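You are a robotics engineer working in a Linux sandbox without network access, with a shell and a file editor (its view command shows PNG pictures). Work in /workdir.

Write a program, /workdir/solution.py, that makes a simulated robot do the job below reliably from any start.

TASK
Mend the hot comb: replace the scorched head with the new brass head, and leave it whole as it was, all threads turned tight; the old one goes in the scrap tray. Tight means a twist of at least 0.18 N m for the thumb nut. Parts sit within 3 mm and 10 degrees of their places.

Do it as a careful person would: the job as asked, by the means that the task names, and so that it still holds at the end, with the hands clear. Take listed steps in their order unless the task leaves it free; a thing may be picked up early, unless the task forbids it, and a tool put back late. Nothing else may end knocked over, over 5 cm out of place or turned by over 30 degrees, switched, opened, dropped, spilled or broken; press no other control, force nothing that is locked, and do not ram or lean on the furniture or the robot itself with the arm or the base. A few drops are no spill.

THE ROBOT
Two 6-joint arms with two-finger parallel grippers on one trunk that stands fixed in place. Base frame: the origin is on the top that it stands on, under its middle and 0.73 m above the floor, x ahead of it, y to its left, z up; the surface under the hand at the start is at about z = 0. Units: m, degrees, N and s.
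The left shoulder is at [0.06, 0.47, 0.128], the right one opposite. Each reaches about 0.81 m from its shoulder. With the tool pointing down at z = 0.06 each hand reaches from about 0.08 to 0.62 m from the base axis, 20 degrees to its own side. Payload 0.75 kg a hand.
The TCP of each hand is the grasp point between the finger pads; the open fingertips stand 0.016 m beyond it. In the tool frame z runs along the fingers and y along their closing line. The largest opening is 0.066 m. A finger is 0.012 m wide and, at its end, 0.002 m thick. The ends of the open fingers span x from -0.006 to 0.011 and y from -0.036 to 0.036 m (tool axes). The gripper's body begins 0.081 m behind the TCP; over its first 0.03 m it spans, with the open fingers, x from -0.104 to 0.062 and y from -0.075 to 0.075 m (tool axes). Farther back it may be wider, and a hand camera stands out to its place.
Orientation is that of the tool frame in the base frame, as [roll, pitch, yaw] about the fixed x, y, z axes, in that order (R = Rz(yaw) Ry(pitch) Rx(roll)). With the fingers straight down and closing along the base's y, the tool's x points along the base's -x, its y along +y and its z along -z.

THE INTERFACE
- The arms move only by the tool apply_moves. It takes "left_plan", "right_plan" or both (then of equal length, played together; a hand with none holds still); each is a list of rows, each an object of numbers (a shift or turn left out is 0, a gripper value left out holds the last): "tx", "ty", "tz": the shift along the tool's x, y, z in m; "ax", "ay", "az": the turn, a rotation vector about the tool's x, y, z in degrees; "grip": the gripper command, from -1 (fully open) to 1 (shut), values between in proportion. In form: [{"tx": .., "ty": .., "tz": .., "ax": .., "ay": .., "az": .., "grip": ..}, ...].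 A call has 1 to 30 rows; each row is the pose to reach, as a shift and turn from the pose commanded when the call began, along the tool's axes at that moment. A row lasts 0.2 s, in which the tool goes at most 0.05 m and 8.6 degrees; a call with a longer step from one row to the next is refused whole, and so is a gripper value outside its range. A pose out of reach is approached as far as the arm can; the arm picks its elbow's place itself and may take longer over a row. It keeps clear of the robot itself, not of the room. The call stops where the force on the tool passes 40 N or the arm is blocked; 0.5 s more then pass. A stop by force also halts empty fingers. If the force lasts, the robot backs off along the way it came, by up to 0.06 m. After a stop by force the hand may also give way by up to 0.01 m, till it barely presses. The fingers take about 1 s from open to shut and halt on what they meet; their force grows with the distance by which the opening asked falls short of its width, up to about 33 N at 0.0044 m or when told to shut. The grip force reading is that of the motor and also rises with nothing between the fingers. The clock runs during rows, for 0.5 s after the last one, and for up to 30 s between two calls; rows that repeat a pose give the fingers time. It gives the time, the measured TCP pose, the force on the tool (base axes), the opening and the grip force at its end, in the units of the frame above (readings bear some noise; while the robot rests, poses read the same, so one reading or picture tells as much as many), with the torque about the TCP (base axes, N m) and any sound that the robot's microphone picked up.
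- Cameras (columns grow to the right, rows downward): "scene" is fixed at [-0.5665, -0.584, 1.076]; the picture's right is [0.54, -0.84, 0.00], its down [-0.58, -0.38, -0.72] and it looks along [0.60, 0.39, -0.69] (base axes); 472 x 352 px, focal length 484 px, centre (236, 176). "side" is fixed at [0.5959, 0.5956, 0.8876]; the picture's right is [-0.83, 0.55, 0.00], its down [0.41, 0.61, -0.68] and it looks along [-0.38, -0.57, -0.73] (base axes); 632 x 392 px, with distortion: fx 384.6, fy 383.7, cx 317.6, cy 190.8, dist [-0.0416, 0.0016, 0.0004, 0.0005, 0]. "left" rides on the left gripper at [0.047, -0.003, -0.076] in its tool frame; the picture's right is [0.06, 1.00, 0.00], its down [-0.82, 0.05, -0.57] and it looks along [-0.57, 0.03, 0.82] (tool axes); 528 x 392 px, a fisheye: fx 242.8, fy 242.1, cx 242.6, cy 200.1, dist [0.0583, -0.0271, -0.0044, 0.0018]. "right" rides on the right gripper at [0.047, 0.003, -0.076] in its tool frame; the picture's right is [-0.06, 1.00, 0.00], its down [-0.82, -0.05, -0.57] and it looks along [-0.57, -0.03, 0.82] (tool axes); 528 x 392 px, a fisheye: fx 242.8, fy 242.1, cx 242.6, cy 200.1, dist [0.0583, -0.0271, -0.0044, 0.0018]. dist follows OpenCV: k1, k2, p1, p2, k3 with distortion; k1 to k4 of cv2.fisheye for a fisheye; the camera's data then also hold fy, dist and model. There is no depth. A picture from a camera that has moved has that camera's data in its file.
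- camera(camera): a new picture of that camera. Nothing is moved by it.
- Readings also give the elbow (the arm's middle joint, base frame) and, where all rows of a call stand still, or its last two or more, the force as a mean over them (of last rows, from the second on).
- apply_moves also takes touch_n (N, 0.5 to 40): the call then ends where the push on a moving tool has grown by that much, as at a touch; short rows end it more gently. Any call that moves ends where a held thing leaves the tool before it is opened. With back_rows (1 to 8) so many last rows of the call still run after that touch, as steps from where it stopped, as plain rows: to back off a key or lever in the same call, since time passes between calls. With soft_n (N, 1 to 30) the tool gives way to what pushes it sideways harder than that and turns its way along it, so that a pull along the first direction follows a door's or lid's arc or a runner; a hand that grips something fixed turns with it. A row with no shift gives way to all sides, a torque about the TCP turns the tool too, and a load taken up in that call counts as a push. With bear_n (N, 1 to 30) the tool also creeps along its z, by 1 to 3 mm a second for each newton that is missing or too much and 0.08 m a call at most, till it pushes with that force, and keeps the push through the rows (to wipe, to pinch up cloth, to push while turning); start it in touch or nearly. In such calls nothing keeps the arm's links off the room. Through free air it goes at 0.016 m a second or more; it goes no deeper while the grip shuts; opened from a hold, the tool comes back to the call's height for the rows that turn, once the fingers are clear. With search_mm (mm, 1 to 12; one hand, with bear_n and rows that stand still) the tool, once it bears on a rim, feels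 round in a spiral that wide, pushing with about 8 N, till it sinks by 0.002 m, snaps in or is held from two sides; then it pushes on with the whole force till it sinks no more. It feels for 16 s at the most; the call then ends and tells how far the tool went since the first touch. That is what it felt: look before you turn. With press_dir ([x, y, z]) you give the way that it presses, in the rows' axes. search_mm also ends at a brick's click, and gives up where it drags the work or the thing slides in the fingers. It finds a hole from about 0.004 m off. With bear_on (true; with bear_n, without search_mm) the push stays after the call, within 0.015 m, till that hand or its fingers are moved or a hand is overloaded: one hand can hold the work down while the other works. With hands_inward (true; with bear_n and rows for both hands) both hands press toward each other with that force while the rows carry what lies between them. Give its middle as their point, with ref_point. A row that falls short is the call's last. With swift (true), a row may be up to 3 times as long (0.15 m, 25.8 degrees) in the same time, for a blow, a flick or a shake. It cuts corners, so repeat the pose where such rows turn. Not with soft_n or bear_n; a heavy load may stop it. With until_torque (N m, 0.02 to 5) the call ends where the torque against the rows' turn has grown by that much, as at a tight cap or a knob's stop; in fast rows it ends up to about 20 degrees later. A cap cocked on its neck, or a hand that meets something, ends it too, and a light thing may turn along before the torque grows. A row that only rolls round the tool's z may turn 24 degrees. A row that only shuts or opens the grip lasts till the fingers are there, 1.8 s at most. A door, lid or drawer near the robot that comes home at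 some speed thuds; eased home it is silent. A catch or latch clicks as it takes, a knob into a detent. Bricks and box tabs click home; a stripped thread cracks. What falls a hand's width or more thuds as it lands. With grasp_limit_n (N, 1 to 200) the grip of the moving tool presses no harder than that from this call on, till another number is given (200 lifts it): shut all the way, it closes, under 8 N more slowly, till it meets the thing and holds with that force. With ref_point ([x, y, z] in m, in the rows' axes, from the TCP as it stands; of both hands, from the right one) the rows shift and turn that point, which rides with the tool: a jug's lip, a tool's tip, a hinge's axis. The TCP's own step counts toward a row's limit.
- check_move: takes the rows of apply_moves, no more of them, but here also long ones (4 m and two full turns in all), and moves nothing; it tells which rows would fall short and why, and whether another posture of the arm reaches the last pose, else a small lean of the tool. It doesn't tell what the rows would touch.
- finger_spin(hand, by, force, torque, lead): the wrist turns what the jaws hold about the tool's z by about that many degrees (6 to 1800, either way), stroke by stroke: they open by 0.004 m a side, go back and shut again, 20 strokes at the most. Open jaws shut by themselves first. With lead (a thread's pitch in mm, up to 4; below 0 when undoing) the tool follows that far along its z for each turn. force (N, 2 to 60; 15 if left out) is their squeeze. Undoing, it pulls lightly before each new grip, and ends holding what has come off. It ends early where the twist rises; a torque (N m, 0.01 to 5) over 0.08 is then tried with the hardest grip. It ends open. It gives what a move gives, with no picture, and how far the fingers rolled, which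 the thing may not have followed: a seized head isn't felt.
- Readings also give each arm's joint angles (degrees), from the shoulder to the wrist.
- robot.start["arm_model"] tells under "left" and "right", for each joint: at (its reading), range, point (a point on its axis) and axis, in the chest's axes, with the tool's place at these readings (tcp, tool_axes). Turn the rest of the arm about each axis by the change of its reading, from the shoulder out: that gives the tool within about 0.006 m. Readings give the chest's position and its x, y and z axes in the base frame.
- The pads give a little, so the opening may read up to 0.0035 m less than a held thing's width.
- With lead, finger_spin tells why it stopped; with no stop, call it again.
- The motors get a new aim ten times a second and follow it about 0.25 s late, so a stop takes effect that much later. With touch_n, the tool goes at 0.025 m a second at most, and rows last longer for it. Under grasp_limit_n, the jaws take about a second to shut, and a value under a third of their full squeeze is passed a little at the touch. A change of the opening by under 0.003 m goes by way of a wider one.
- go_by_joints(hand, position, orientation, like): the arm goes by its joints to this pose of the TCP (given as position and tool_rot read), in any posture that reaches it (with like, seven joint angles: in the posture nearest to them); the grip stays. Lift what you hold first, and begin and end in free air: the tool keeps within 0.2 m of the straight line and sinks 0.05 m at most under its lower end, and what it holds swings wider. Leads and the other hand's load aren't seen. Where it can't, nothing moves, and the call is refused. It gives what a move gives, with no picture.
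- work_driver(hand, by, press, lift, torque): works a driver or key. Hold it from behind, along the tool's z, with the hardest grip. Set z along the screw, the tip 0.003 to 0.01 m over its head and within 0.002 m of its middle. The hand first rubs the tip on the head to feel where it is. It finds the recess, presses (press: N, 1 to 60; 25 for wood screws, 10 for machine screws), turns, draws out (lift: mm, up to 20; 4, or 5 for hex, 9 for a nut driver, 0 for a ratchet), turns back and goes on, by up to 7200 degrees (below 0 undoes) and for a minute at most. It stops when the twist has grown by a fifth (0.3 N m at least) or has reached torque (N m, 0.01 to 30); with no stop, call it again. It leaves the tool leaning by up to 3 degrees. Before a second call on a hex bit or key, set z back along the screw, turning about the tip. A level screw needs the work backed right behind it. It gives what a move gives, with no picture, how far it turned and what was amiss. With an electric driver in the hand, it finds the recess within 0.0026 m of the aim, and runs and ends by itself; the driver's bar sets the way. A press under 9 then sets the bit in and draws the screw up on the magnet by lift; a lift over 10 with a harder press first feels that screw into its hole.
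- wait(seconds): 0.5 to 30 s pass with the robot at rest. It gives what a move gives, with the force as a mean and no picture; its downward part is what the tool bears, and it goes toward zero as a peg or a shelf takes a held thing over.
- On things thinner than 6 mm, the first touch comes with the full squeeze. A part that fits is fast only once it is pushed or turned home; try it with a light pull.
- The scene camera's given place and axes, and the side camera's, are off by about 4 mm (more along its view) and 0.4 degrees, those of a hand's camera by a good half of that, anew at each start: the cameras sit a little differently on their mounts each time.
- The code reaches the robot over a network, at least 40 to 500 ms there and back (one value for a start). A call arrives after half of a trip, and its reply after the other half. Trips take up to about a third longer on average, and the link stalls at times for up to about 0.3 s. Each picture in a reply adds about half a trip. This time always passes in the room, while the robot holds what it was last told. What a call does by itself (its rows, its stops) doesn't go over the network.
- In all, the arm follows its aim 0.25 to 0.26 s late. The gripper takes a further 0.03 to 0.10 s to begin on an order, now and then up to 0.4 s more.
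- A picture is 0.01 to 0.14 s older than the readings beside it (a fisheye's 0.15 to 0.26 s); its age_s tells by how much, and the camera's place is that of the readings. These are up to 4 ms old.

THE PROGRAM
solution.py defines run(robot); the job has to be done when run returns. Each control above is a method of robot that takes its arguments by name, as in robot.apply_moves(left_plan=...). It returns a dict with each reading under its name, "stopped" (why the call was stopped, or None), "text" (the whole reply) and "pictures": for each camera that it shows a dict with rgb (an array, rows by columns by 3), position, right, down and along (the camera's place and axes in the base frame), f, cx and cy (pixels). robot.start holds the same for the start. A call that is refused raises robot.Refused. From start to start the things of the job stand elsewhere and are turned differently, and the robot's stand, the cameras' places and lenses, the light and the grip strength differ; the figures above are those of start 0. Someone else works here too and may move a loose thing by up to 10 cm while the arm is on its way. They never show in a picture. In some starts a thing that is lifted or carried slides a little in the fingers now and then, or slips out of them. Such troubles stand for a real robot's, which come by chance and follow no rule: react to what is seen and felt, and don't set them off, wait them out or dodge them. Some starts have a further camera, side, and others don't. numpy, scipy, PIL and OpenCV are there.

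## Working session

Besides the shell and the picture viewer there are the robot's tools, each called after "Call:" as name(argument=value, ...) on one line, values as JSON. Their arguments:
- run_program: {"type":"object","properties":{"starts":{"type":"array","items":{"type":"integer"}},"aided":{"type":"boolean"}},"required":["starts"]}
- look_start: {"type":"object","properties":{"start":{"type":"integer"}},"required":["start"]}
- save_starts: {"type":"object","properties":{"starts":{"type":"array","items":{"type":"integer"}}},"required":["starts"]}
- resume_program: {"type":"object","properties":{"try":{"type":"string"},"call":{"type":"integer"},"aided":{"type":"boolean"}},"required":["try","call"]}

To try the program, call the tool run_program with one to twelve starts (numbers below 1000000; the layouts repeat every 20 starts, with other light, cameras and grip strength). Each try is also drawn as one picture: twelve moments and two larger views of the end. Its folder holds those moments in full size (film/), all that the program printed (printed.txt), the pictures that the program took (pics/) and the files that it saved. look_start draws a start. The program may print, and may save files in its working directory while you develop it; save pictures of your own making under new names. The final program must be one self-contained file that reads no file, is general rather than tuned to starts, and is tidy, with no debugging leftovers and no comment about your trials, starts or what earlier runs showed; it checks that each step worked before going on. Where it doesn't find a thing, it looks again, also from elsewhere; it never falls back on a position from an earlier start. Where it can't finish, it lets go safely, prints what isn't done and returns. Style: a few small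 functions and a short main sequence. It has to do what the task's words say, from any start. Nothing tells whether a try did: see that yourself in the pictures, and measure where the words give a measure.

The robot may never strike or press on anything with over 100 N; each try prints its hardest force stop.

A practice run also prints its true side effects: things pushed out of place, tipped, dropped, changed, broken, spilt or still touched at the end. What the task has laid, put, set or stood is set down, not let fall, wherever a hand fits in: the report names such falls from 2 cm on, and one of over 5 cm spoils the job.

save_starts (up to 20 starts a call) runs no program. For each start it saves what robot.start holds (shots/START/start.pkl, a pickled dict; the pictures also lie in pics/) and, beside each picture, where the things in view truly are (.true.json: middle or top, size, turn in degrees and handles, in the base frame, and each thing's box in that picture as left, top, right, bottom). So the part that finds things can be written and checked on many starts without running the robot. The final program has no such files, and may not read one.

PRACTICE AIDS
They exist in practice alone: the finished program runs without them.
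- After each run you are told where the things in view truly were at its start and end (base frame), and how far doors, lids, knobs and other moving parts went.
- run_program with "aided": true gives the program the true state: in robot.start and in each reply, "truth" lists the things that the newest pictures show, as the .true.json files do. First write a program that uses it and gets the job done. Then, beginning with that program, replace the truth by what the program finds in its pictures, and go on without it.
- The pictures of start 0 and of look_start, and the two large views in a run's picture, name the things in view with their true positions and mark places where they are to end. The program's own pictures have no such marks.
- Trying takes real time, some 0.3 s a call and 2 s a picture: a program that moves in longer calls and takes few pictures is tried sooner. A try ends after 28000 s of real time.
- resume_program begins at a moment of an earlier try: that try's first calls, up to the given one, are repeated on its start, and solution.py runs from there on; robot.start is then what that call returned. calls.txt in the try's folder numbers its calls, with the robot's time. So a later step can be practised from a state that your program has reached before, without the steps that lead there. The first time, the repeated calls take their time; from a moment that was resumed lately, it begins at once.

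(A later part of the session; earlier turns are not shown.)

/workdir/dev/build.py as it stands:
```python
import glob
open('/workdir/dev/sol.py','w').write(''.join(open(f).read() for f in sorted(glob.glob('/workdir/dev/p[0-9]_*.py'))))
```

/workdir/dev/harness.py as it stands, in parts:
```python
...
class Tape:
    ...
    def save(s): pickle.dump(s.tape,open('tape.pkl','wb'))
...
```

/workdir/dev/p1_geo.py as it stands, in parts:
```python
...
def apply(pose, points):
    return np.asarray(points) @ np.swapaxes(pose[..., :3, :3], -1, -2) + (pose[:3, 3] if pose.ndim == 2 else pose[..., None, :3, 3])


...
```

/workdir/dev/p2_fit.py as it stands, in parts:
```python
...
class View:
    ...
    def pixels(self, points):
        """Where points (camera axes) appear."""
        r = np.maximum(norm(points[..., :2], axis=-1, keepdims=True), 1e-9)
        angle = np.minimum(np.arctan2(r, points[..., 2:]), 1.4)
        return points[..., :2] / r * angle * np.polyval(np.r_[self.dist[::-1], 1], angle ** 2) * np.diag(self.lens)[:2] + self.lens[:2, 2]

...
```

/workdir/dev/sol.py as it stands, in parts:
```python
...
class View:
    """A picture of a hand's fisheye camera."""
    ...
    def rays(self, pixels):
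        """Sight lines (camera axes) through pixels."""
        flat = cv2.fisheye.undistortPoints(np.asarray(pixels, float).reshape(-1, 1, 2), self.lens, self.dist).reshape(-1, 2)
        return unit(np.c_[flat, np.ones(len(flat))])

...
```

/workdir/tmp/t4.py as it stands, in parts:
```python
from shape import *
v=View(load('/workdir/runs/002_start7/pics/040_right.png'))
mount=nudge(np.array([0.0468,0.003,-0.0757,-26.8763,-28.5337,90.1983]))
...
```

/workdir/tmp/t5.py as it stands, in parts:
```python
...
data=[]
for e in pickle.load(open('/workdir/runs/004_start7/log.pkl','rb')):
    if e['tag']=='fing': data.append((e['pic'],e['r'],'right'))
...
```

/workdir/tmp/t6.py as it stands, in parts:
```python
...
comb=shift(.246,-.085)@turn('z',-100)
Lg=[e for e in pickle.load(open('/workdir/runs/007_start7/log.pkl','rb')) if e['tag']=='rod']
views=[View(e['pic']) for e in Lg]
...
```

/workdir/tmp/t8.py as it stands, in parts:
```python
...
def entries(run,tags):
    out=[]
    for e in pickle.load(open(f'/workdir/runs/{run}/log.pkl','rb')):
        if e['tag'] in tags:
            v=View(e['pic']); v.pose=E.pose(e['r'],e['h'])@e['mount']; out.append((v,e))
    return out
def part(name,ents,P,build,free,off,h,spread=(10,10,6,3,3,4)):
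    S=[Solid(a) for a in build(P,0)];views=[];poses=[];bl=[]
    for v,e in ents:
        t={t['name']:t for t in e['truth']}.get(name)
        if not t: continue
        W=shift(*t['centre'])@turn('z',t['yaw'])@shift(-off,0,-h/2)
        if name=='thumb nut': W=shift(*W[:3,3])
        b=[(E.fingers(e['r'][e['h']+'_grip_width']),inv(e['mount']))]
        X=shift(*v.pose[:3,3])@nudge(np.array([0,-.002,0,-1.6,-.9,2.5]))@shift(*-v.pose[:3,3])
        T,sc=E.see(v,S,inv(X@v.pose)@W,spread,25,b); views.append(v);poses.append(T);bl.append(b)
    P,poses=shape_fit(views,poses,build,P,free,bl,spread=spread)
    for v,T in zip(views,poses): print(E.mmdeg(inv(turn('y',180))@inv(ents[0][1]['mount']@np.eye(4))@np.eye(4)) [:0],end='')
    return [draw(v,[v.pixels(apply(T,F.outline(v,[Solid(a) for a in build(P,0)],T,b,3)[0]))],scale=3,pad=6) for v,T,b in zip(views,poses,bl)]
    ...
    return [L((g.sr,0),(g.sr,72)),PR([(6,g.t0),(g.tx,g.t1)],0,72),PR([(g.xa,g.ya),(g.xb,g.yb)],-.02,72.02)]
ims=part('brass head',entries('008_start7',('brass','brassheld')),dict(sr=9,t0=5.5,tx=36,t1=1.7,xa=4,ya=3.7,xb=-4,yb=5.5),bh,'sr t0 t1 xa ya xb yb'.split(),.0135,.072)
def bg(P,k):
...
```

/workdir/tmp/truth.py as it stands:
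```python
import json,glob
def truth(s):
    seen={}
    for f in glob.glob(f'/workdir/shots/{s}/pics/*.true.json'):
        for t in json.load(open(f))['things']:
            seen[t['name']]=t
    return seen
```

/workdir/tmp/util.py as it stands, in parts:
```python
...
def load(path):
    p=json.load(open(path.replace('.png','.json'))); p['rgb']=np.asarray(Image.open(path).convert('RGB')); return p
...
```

View /workdir/tmp/a.png

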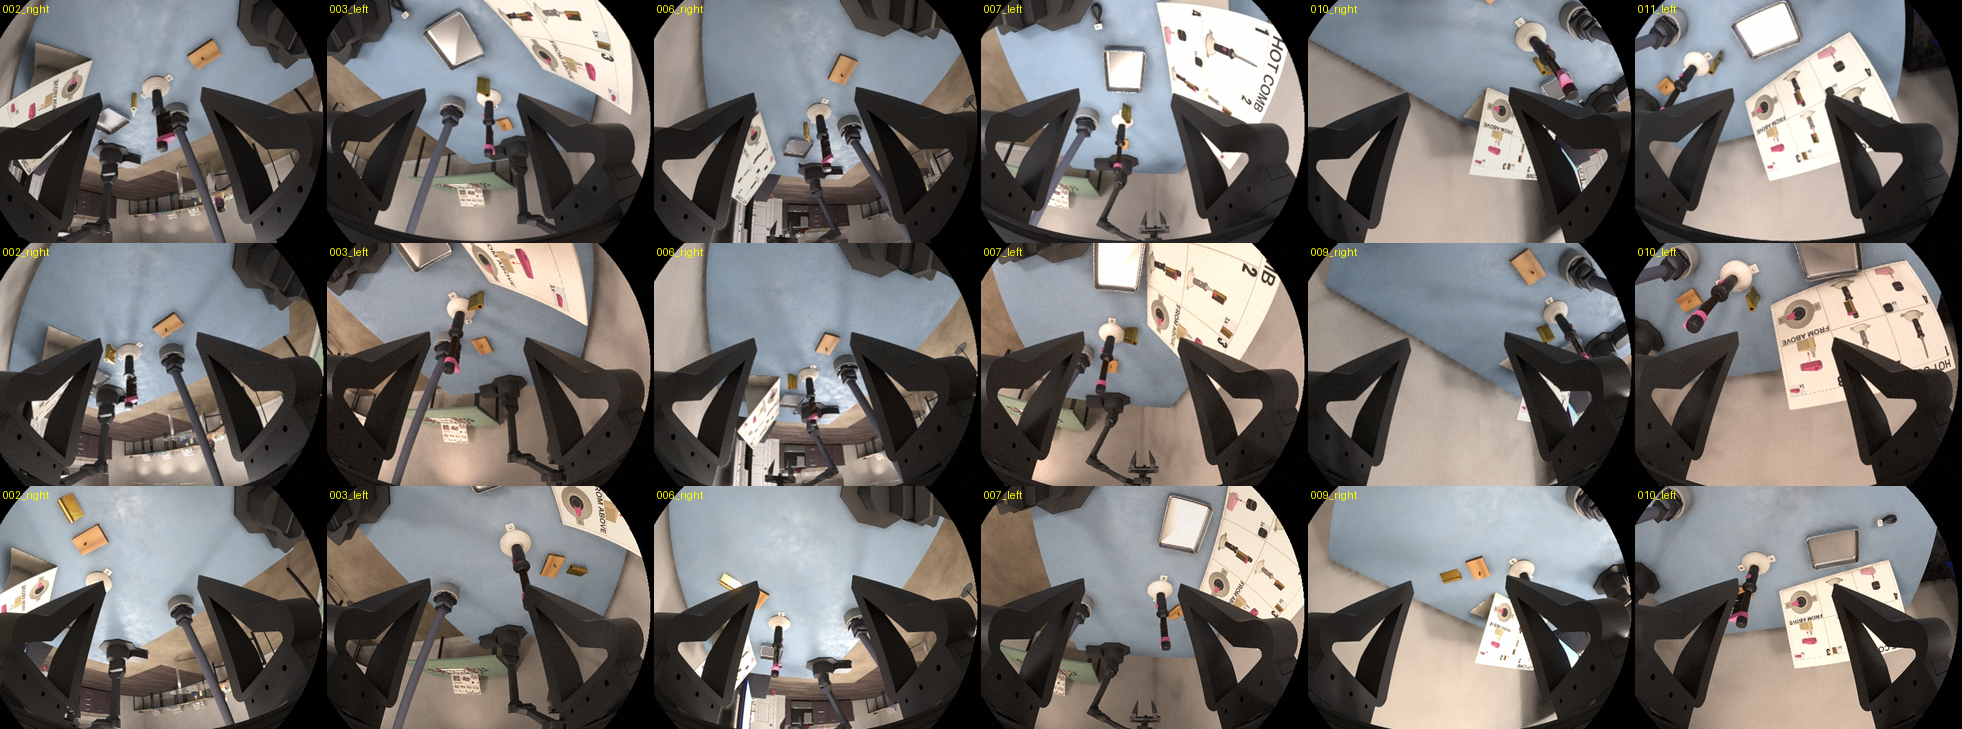

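```bash
cd /workdir
cat > tmp/u.py <<'EOF'
import sys, json, pickle, glob
sys.path[:0]=['/workdir/dev','/workdir/tmp']
from sol import *
from PIL import Image
from truth import truth
np.set_printoptions(precision=2,suppress=True,linewidth=200)
def tape(s,run=None):
    f=sorted(glob.glob(f'/workdir/runs/{run or "01[23]"}_start{s}/tape.pkl'))[-1]; return pickle.load(open(f,'rb'))
def draw(view, pts, crop=None, scale=3, cols=None, pad=15, text=None):
    rgb=view.rgb if hasattr(view,'rgb') else view
    if crop is None:
        a=np.vstack(pts); h,w=rgb.shape[:2]
        if len(a)==0: a=np.array([[0,0],[w,h]])
        crop=(int(max(0,a[:,0].min()-pad)),int(max(0,a[:,1].min()-pad)),int(min(w,a[:,0].max()+pad)),int(min(h,a[:,1].max()+pad)))
    x0,y0,x1,y1=crop
    if scale>20: scale=scale/max(x1-x0,y1-y0)
    im=cv2.resize(rgb[y0:y1,x0:x1],None,fx=scale,fy=scale,interpolation=cv2.INTER_CUBIC)
    cols=cols or [(0,255,0),(255,0,0),(255,255,0),(0,255,255),(255,0,255)]
    for k,P in enumerate(pts):
        for x,y in P:
            cv2.circle(im,(int(round((x-x0+.5)*scale-.5)),int(round((y-y0+.5)*scale-.5))),1 if scale>2.5 else 0,cols[k%len(cols)],-1)
    if text: cv2.putText(im,text,(2,12),cv2.FONT_HERSHEY_PLAIN,1,(255,255,0),1)
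    return im
def sheet(ims,out='/workdir/tmp/a.png',width=1900):
    rows=[[]];x=0
    for i in ims:
        if i.ndim==2: i=np.dstack([i]*3)
        if x+i.shape[1]>width and rows[-1]: rows.append([]);x=0
        rows[-1].append(i);x+=i.shape[1]+4
    H=sum(max(i.shape[0] for i in r)+4 for r in rows); W=max(sum(i.shape[1]+4 for i in r) for r in rows)
    S=np.zeros((H,W,3),np.uint8);y=0
    for r in rows:
        x=0
        for i in r: S[y:y+i.shape[0],x:x+i.shape[1]]=i;x+=i.shape[1]+4
        y+=max(i.shape[0] for i in r)+4
    Image.fromarray(S).save(out)
EOF
cat > tmp/c1.py <<'EOF'
from u import *
ims=[]
for s in range(20,40):
    t=tape(s); P=[(h,View(p)) for n,k,r in t[1:] for h,p in r['pictures'].items()]
    h,v=P[0 if s%2 else 3]
    L=np.log(cv2.GaussianBlur(v.rgb.astype(np.float32),(0,0),.7)+12)
    u=L[...,2]-L[...,0]; g=L[...,1]-(L[...,0]+L[...,2])/2; l=L.mean(2)
    yy,xx=np.mgrid[:392,:528]; R=v.rays(np.c_[xx.ravel(),yy.ravel()])@v.read[:3,:3].T
    X=v.read[:3,3]-R*v.read[2,3]/R[:,2:]
    m=((X[:,0]>50)&(X[:,0]<350)&(abs(X[:,1])<350)&(R[:,2]<0)).reshape(392,528)&(yy<150)
    print(s,h,np.median(v.rgb[m],0),'u',np.percentile(u[m],[5,25,50,75,95]),'g',np.percentile(g[m],[5,50,95]), 'finger',np.median(v.rgb[330:370,60:110].reshape(-1,3),0))
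    ims.append(cv2.resize(np.vstack([v.rgb[:230],cv2.applyColorMap(np.clip(128+(u[:230]-np.median(u[m]))*200,0,255).astype(np.uint8),cv2.COLORMAP_TURBO)[...,::-1]]),None,fx=.7,fy=.7,interpolation=cv2.INTER_AREA))
sheet(ims)
EOF
cd tmp; python c1.py
```

```text
20 left [129. 140. 154.] u [-0.15 -0.    0.15  0.17  0.19] g [-0.02 -0.01  0.  ] finger [31. 27. 25.]
21 right [151. 161. 173.] u [-0.36  0.12  0.13  0.14  0.16] g [-0.    0.    0.01] finger [41. 38. 36.]
22 left [135. 152. 173.] u [-0.07  0.22  0.23  0.25  0.27] g [-0.02 -0.01 -0.  ] finger [30. 27. 27.]
23 right [147. 158. 171.] u [0.07 0.14 0.15 0.16 0.18] g [-0.01  0.    0.01] finger [58. 55. 53.]
24 left [118. 138. 156.] u [-0.06  0.04  0.28  0.29  0.31] g [-0.01  0.    0.02] finger [30. 29. 29.]
25 right [132. 149. 176.] u [-0.5   0.23  0.3   0.31  0.33] g [-0.03 -0.02  0.02] finger [46. 46. 50.]
26 left [142. 157. 178.] u [0.04 0.2  0.21 0.22 0.24] g [-0.02 -0.01 -0.  ] finger [32. 30. 30.]
27 right [142. 153. 166.] u [-0.61  0.15  0.18  0.19  0.21] g [-0.01  0.    0.04] finger [48. 45. 46.]
28 left [143. 156. 165.] u [-0.16  0.13  0.14  0.15  0.18] g [0.   0.01 0.02] finger [32. 30. 27.]
29 right [181. 191. 198.] u [0.04 0.08 0.09 0.1  0.11] g [0.   0.01 0.01] finger [44. 42. 39.]
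30 left [134. 142. 149.] u [-0.19 -0.05  0.1   0.12  0.14] g [-0.01  0.    0.01] finger [37. 32. 28.]
31 right [162. 179. 200.] u [-0.24  0.19  0.2   0.21  0.23] g [-0.01 -0.01  0.02] finger [54. 53. 55.]
32 left [132. 147. 161.] u [-0.13  0.16  0.18  0.19  0.21] g [-0.01  0.    0.01] finger [30. 28. 27.]
33 right [144. 156. 167.] u [-0.5   0.1   0.15  0.16  0.17] g [-0.    0.01  0.05] finger [36. 35. 34.]
34 left [146. 166. 186.] u [-0.01  0.01  0.21  0.24  0.26] g [-0.    0.01  0.01] finger [34. 33. 32.]
35 right [107. 127. 148.] u [-0.44  0.3   0.31  0.33  0.34] g [0.   0.01 0.04] finger [28. 29. 32.]
36 left [148. 158. 171.] u [-0.08  0.    0.13  0.15  0.17] g [-0.02 -0.01  0.  ] finger [37. 33. 31.]
37 right [148. 157. 169.] u [-0.61  0.04  0.15  0.16  0.17] g [-0.02 -0.    0.03] finger [36. 33. 33.]
38 left [131. 149. 165.] u [-0.1   0.16  0.23  0.25  0.26] g [-0.01  0.    0.01] finger [31. 29. 28.]
39 right [135. 143. 157.] u [-0.63  0.04  0.17  0.18  0.2 ] g [-0.03 -0.01  0.03] finger [41. 38. 39.]
```

View /workdir/tmp/a.png

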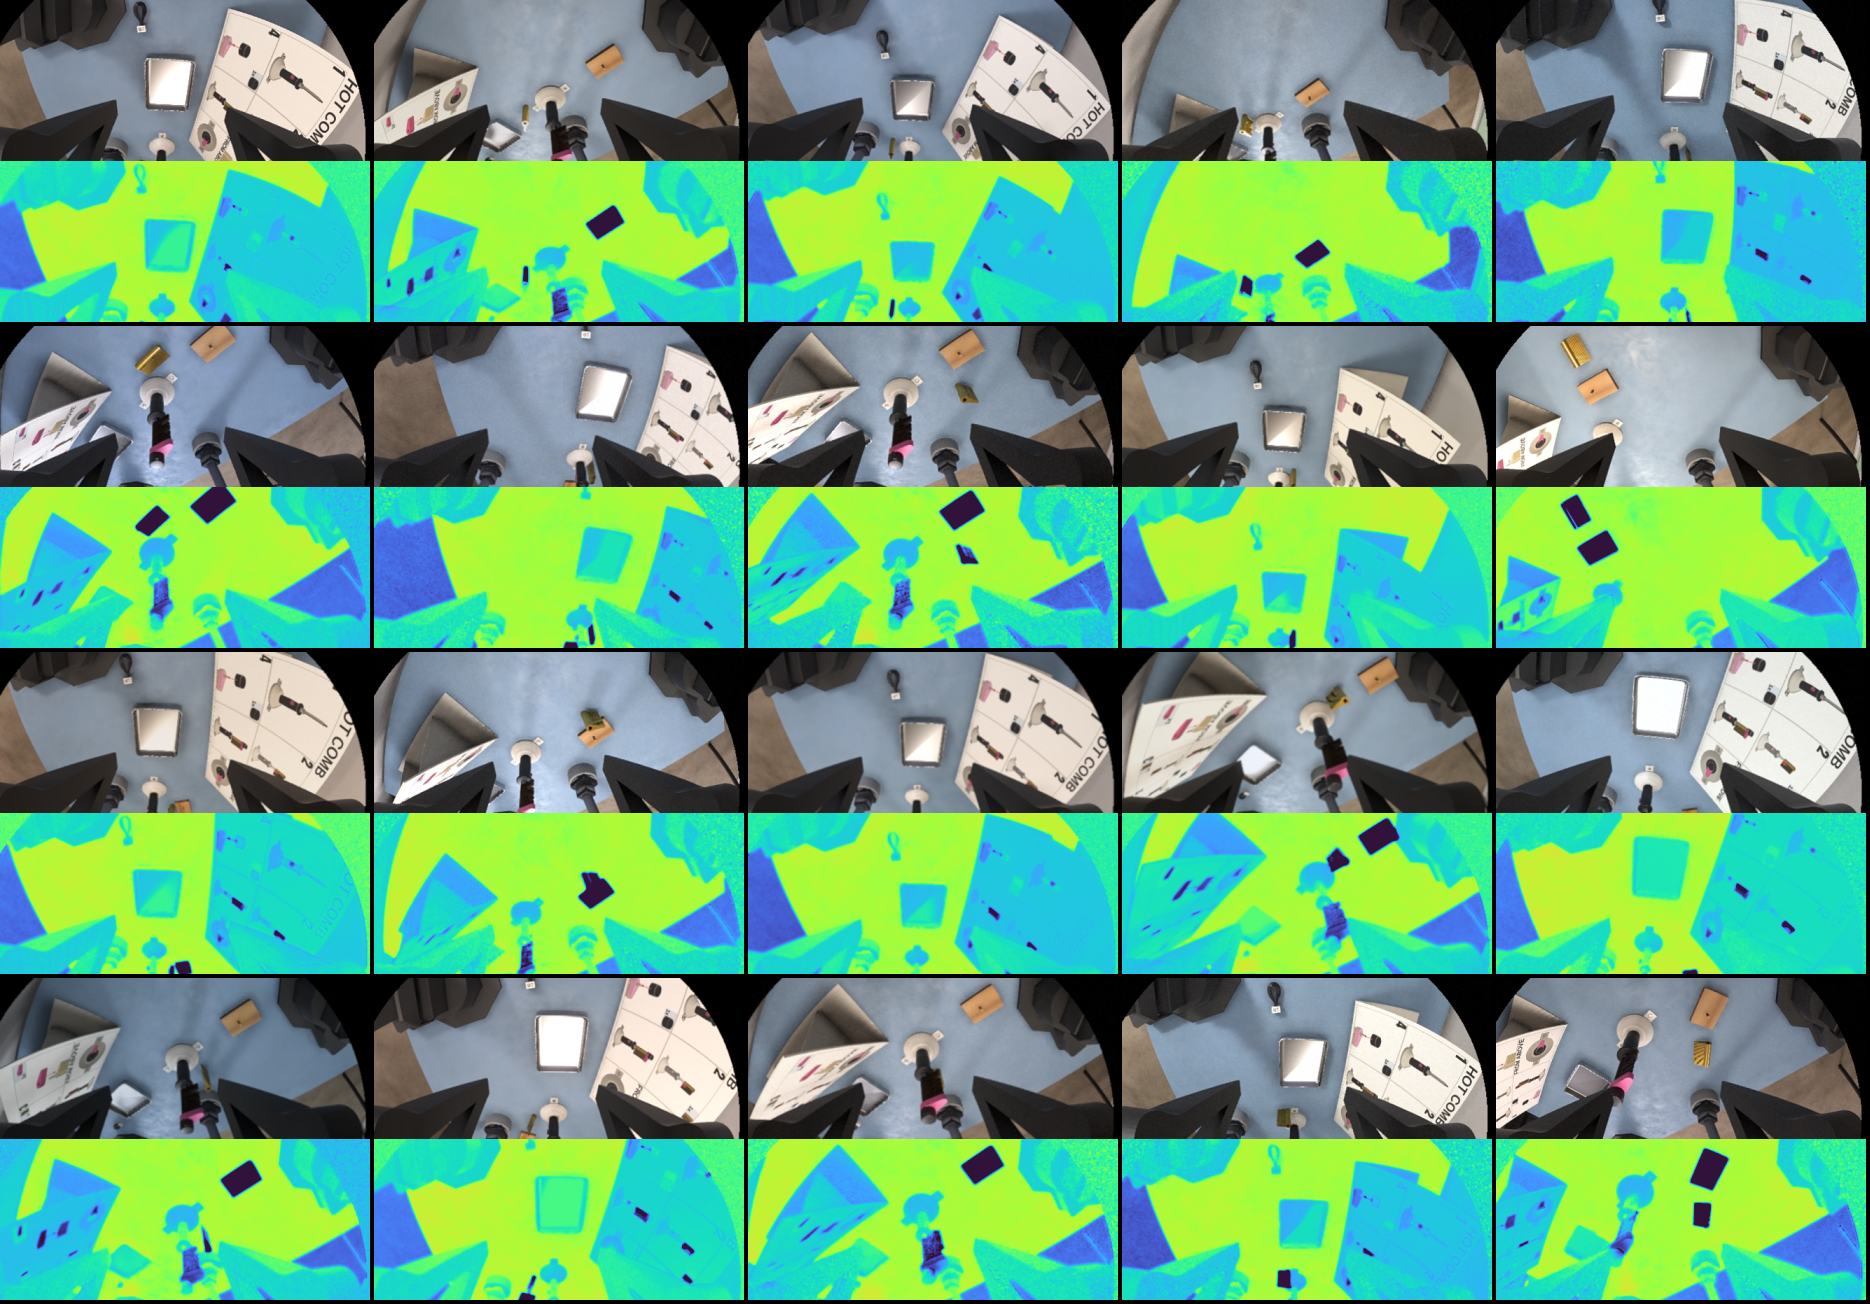

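```bash
cd /workdir/tmp; cat > c2.py <<'EOF'
from u import *
ims=[]
for s in range(20,40):
    t=tape(s); P=[(h,View(p)) for n,k,r in t[1:] for h,p in r['pictures'].items()]
    for h,v in P[:4]:
        L=np.log(cv2.GaussianBlur(v.rgb.astype(np.float32),(0,0),.7)+12)
        u=L[...,2]-L[...,0]; g=L[...,1]-(L[...,0]+L[...,2])/2; l=L.mean(2)
        yy,xx=np.mgrid[:392,:528]; R=v.rays(np.c_[xx.ravel(),yy.ravel()])@v.read[:3,:3].T
        X=v.read[:3,3]-R*v.read[2,3]/R[:,2:]
        M=((X[:,0]>0)&(X[:,0]<550)&(abs(X[:,1])<350)&(R[:,2]<0)).reshape(392,528); m=M&(yy<150)
        u0=np.percentile(u[m],70); k=m&(abs(u-u0)<.05); u-=u0; g-=np.median(g[k]); l-=np.median(l[k])
        lab,n=ndimage.label((u<-.6)&M)
        for i,sl in enumerate(ndimage.find_objects(lab)):
            b=cv2.erode((lab==i+1).astype(np.uint8),np.ones((3,3)))>0
            if b.sum()<150: continue
            cy,cx=np.array(ndimage.center_of_mass(b)).astype(int)
            im=cv2.resize(cv2.getRectSubPix(v.rgb,(60,60),(float(cx),float(cy))),None,fx=2,fy=2)
            hue=g/np.maximum(-u-.2,.1)
            for j,tx in enumerate(['%.2f %.2f'%(np.median(u[b]),np.median(l[b])),'%.2f %.2f %.2f'%tuple(np.percentile(hue[b],[10,50,90]))]): cv2.putText(im,tx,(0,10+j*105),cv2.FONT_HERSHEY_PLAIN,.85,(255,255,255),1)
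            ims.append((np.median(hue[b]),im))
ims.sort(key=lambda a:a[0]); sheet([i for _,i in ims])
print(np.abs(np.asarray(Image.open('/workdir/runs/012_start21/pics/002_right.png')).astype(int)-tape(21)[2][2]['pictures']['right']['rgb']).max())
EOF
python c2.py
```

```text
0
```

View /workdir/tmp/a.png

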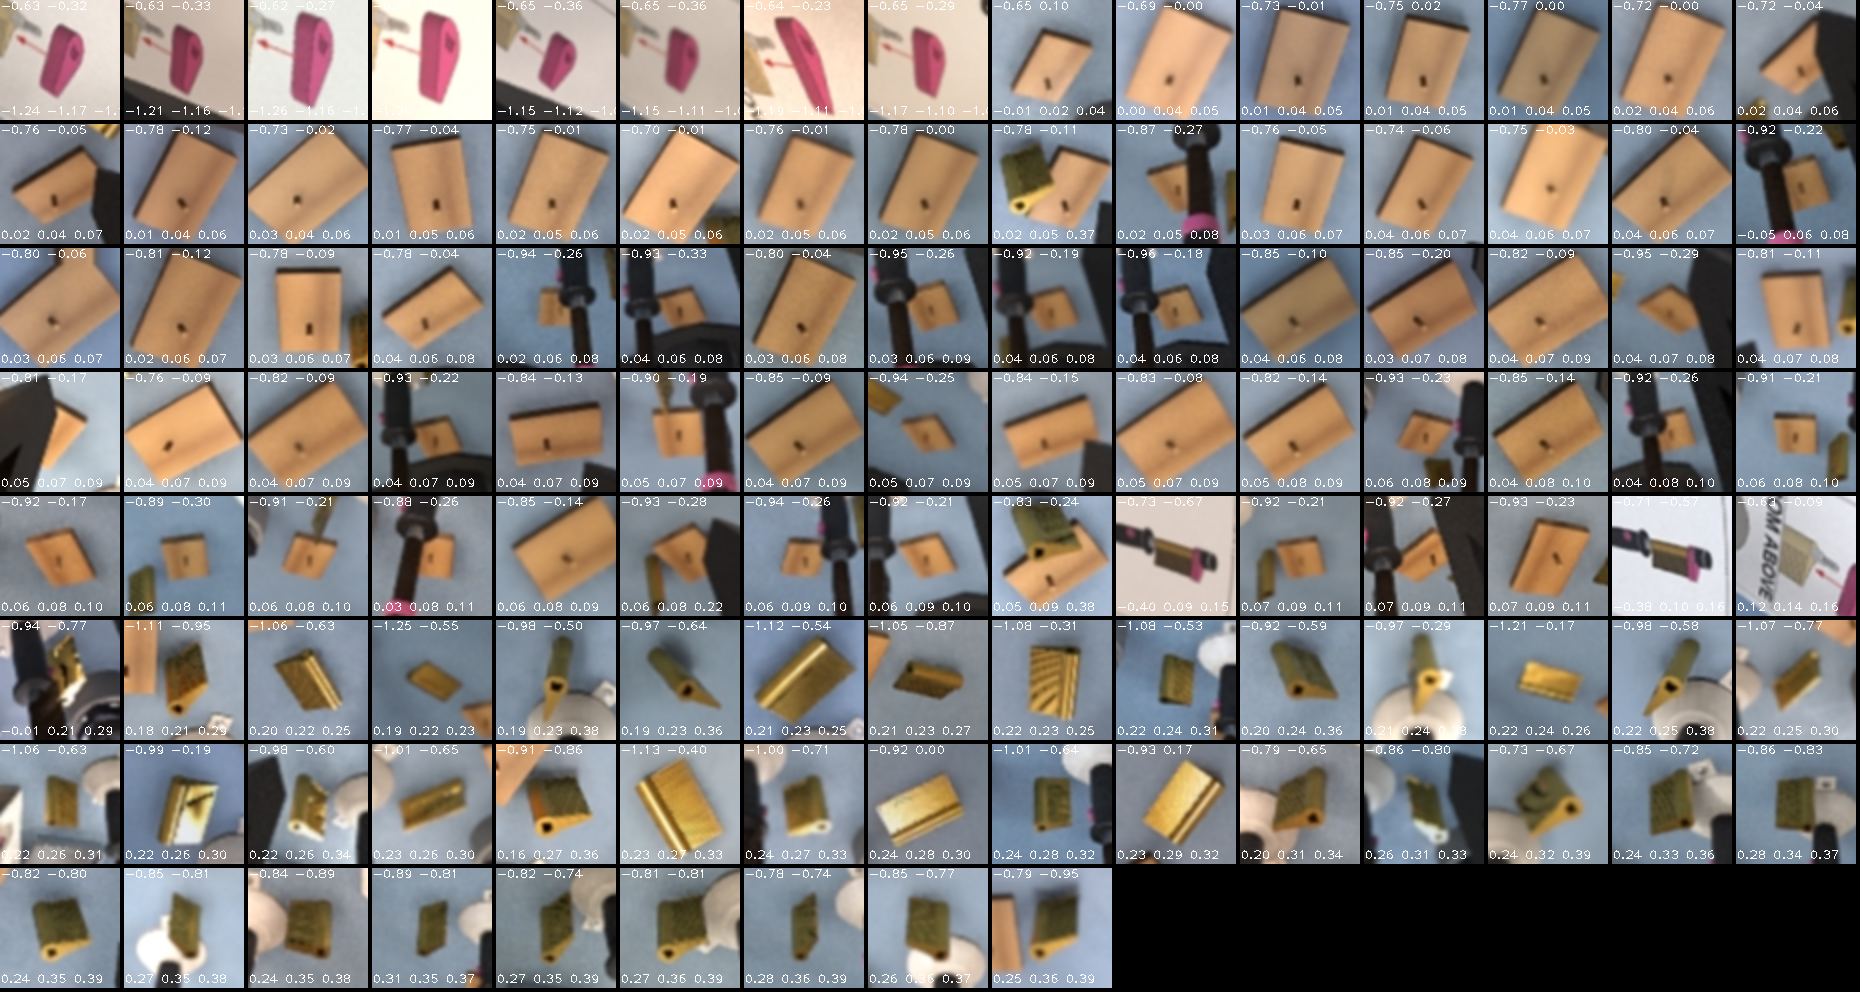

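```bash
cd /workdir/tmp; cat > c3.py <<'EOF'
from u import *
ims=[]
for run in ('008_start7','005_start7','004_start7','003_start7','002_start7','007_start7'):
    try: L=pickle.load(open(f'/workdir/runs/{run}/log.pkl','rb'))
    except Exception as e: print(run,e); continue
    print(run,[e['tag'] for e in L])
    for e in L:
        t={x['name']:x for x in e['truth'] or []}.get('thumb nut')
        if not t: continue
        v=View(e['pic']); c=apply(inv(v.read),np.array(t['centre'])*1e3)
        if norm(c)>150: continue
        p=v.pixels(c); r=int(242*28/norm(c))
        im=cv2.resize(cv2.getRectSubPix(v.rgb,(2*r,2*r),tuple(map(float,p))),(310,310),interpolation=cv2.INTER_CUBIC)
        im=(255*(im/255.)**.6).astype(np.uint8)
        cv2.putText(im,run[:3]+str(e['tag']),(0,12),cv2.FONT_HERSHEY_PLAIN,1,(255,255,0),1); ims.append(im)
print(len(ims)); sheet(ims[:24])
EOF
python c3.py
```

```text
008_start7 ['guard', 'guard', 'guard', 'nut', 'nut', 'brass', 'brass', 'brass', 'brass', 'brass', 'brass', 'brass', 'brassheld', 'brassheld', 'gripper', 'gripper']
005_start7 [None, None, None, None, None, None, None, None, None]
004_start7 ['fing', 'fing', 'fing', 'fing', 'fing', 'fing', None, None, None, None, None, None, None, None, None, None]
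003_start7 [Errno 2] No such file or directory: '/workdir/runs/003_start7/log.pkl'Traceback (most recent call last):
  File "/workdir/tmp/c3.py", line 6, in <module>
    print(run,[e['tag'] for e in L])
               ~^^^^^^^
KeyError: 'tag'
```

View /workdir/tmp/a.png

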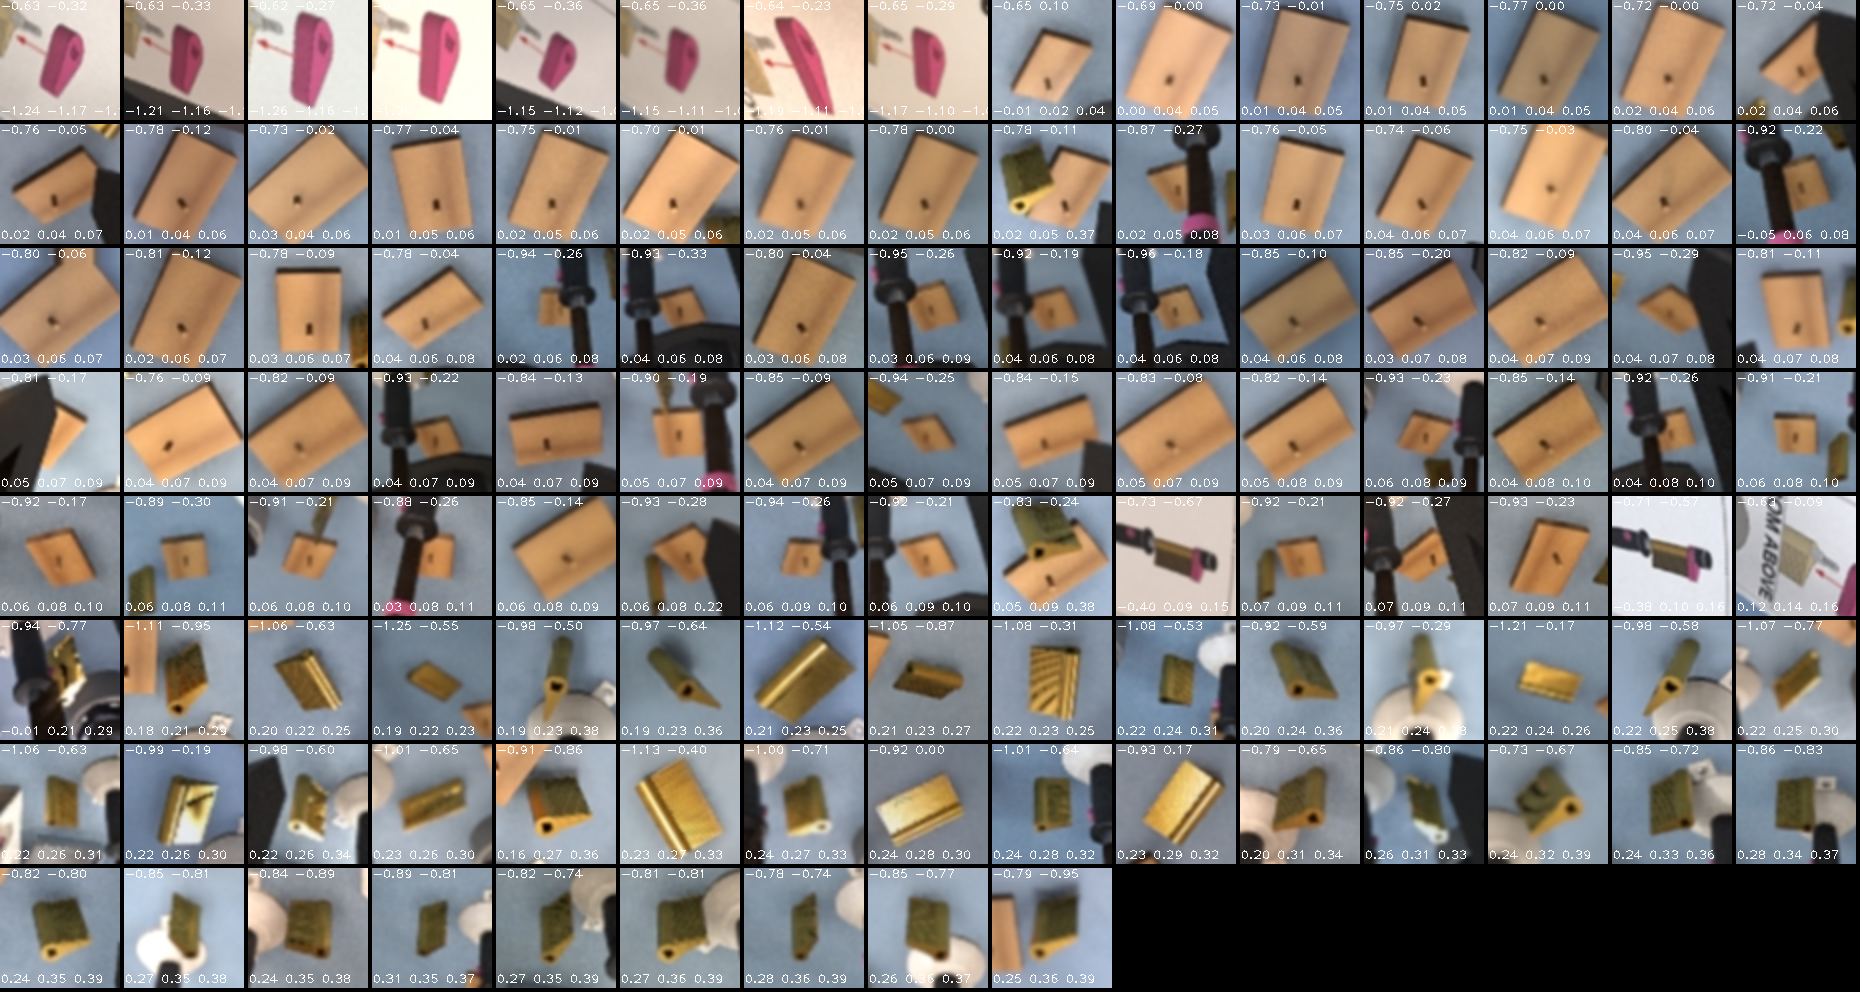

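```bash
cd /workdir/tmp; sed -i "s/,'003_start7','002_start7','007_start7'/,'006_start7','007_start7'/" c3.py; sed -i 's/sheet(ims\[:24\])/sheet(ims[:18])/' c3.py; python c3.py
```

```text
008_start7 ['guard', 'guard', 'guard', 'nut', 'nut', 'brass', 'brass', 'brass', 'brass', 'brass', 'brass', 'brass', 'brassheld', 'brassheld', 'gripper', 'gripper']
005_start7 [None, None, None, None, None, None, None, None, None]
004_start7 ['fing', 'fing', 'fing', 'fing', 'fing', 'fing', None, None, None, None, None, None, None, None, None, None]
006_start7 [None, 'nutheld', 'nutheld', 'nut', None, None, 'guardon', 'guardon', 'guardheld', 'guardheld', 'guardheld', 'guardheld', 'guardheld', 'guard', None, None, 'headon', 'headon', 'headheld', 'headheld', 'headheld', 'headheld']
007_start7 [None, 'rod', 'rod', 'rod', 'rod', 'rod', 'rod', 'rod', 'rod', 'rod', 'rod', 'rod', 'rod', 'rod', 'rod', 'rod', 'rod', 'rod', 'rod', 'rod', 'rod', 'rod', 'rod', 'rod', 'rod', 'rod', 'rod']
24
```

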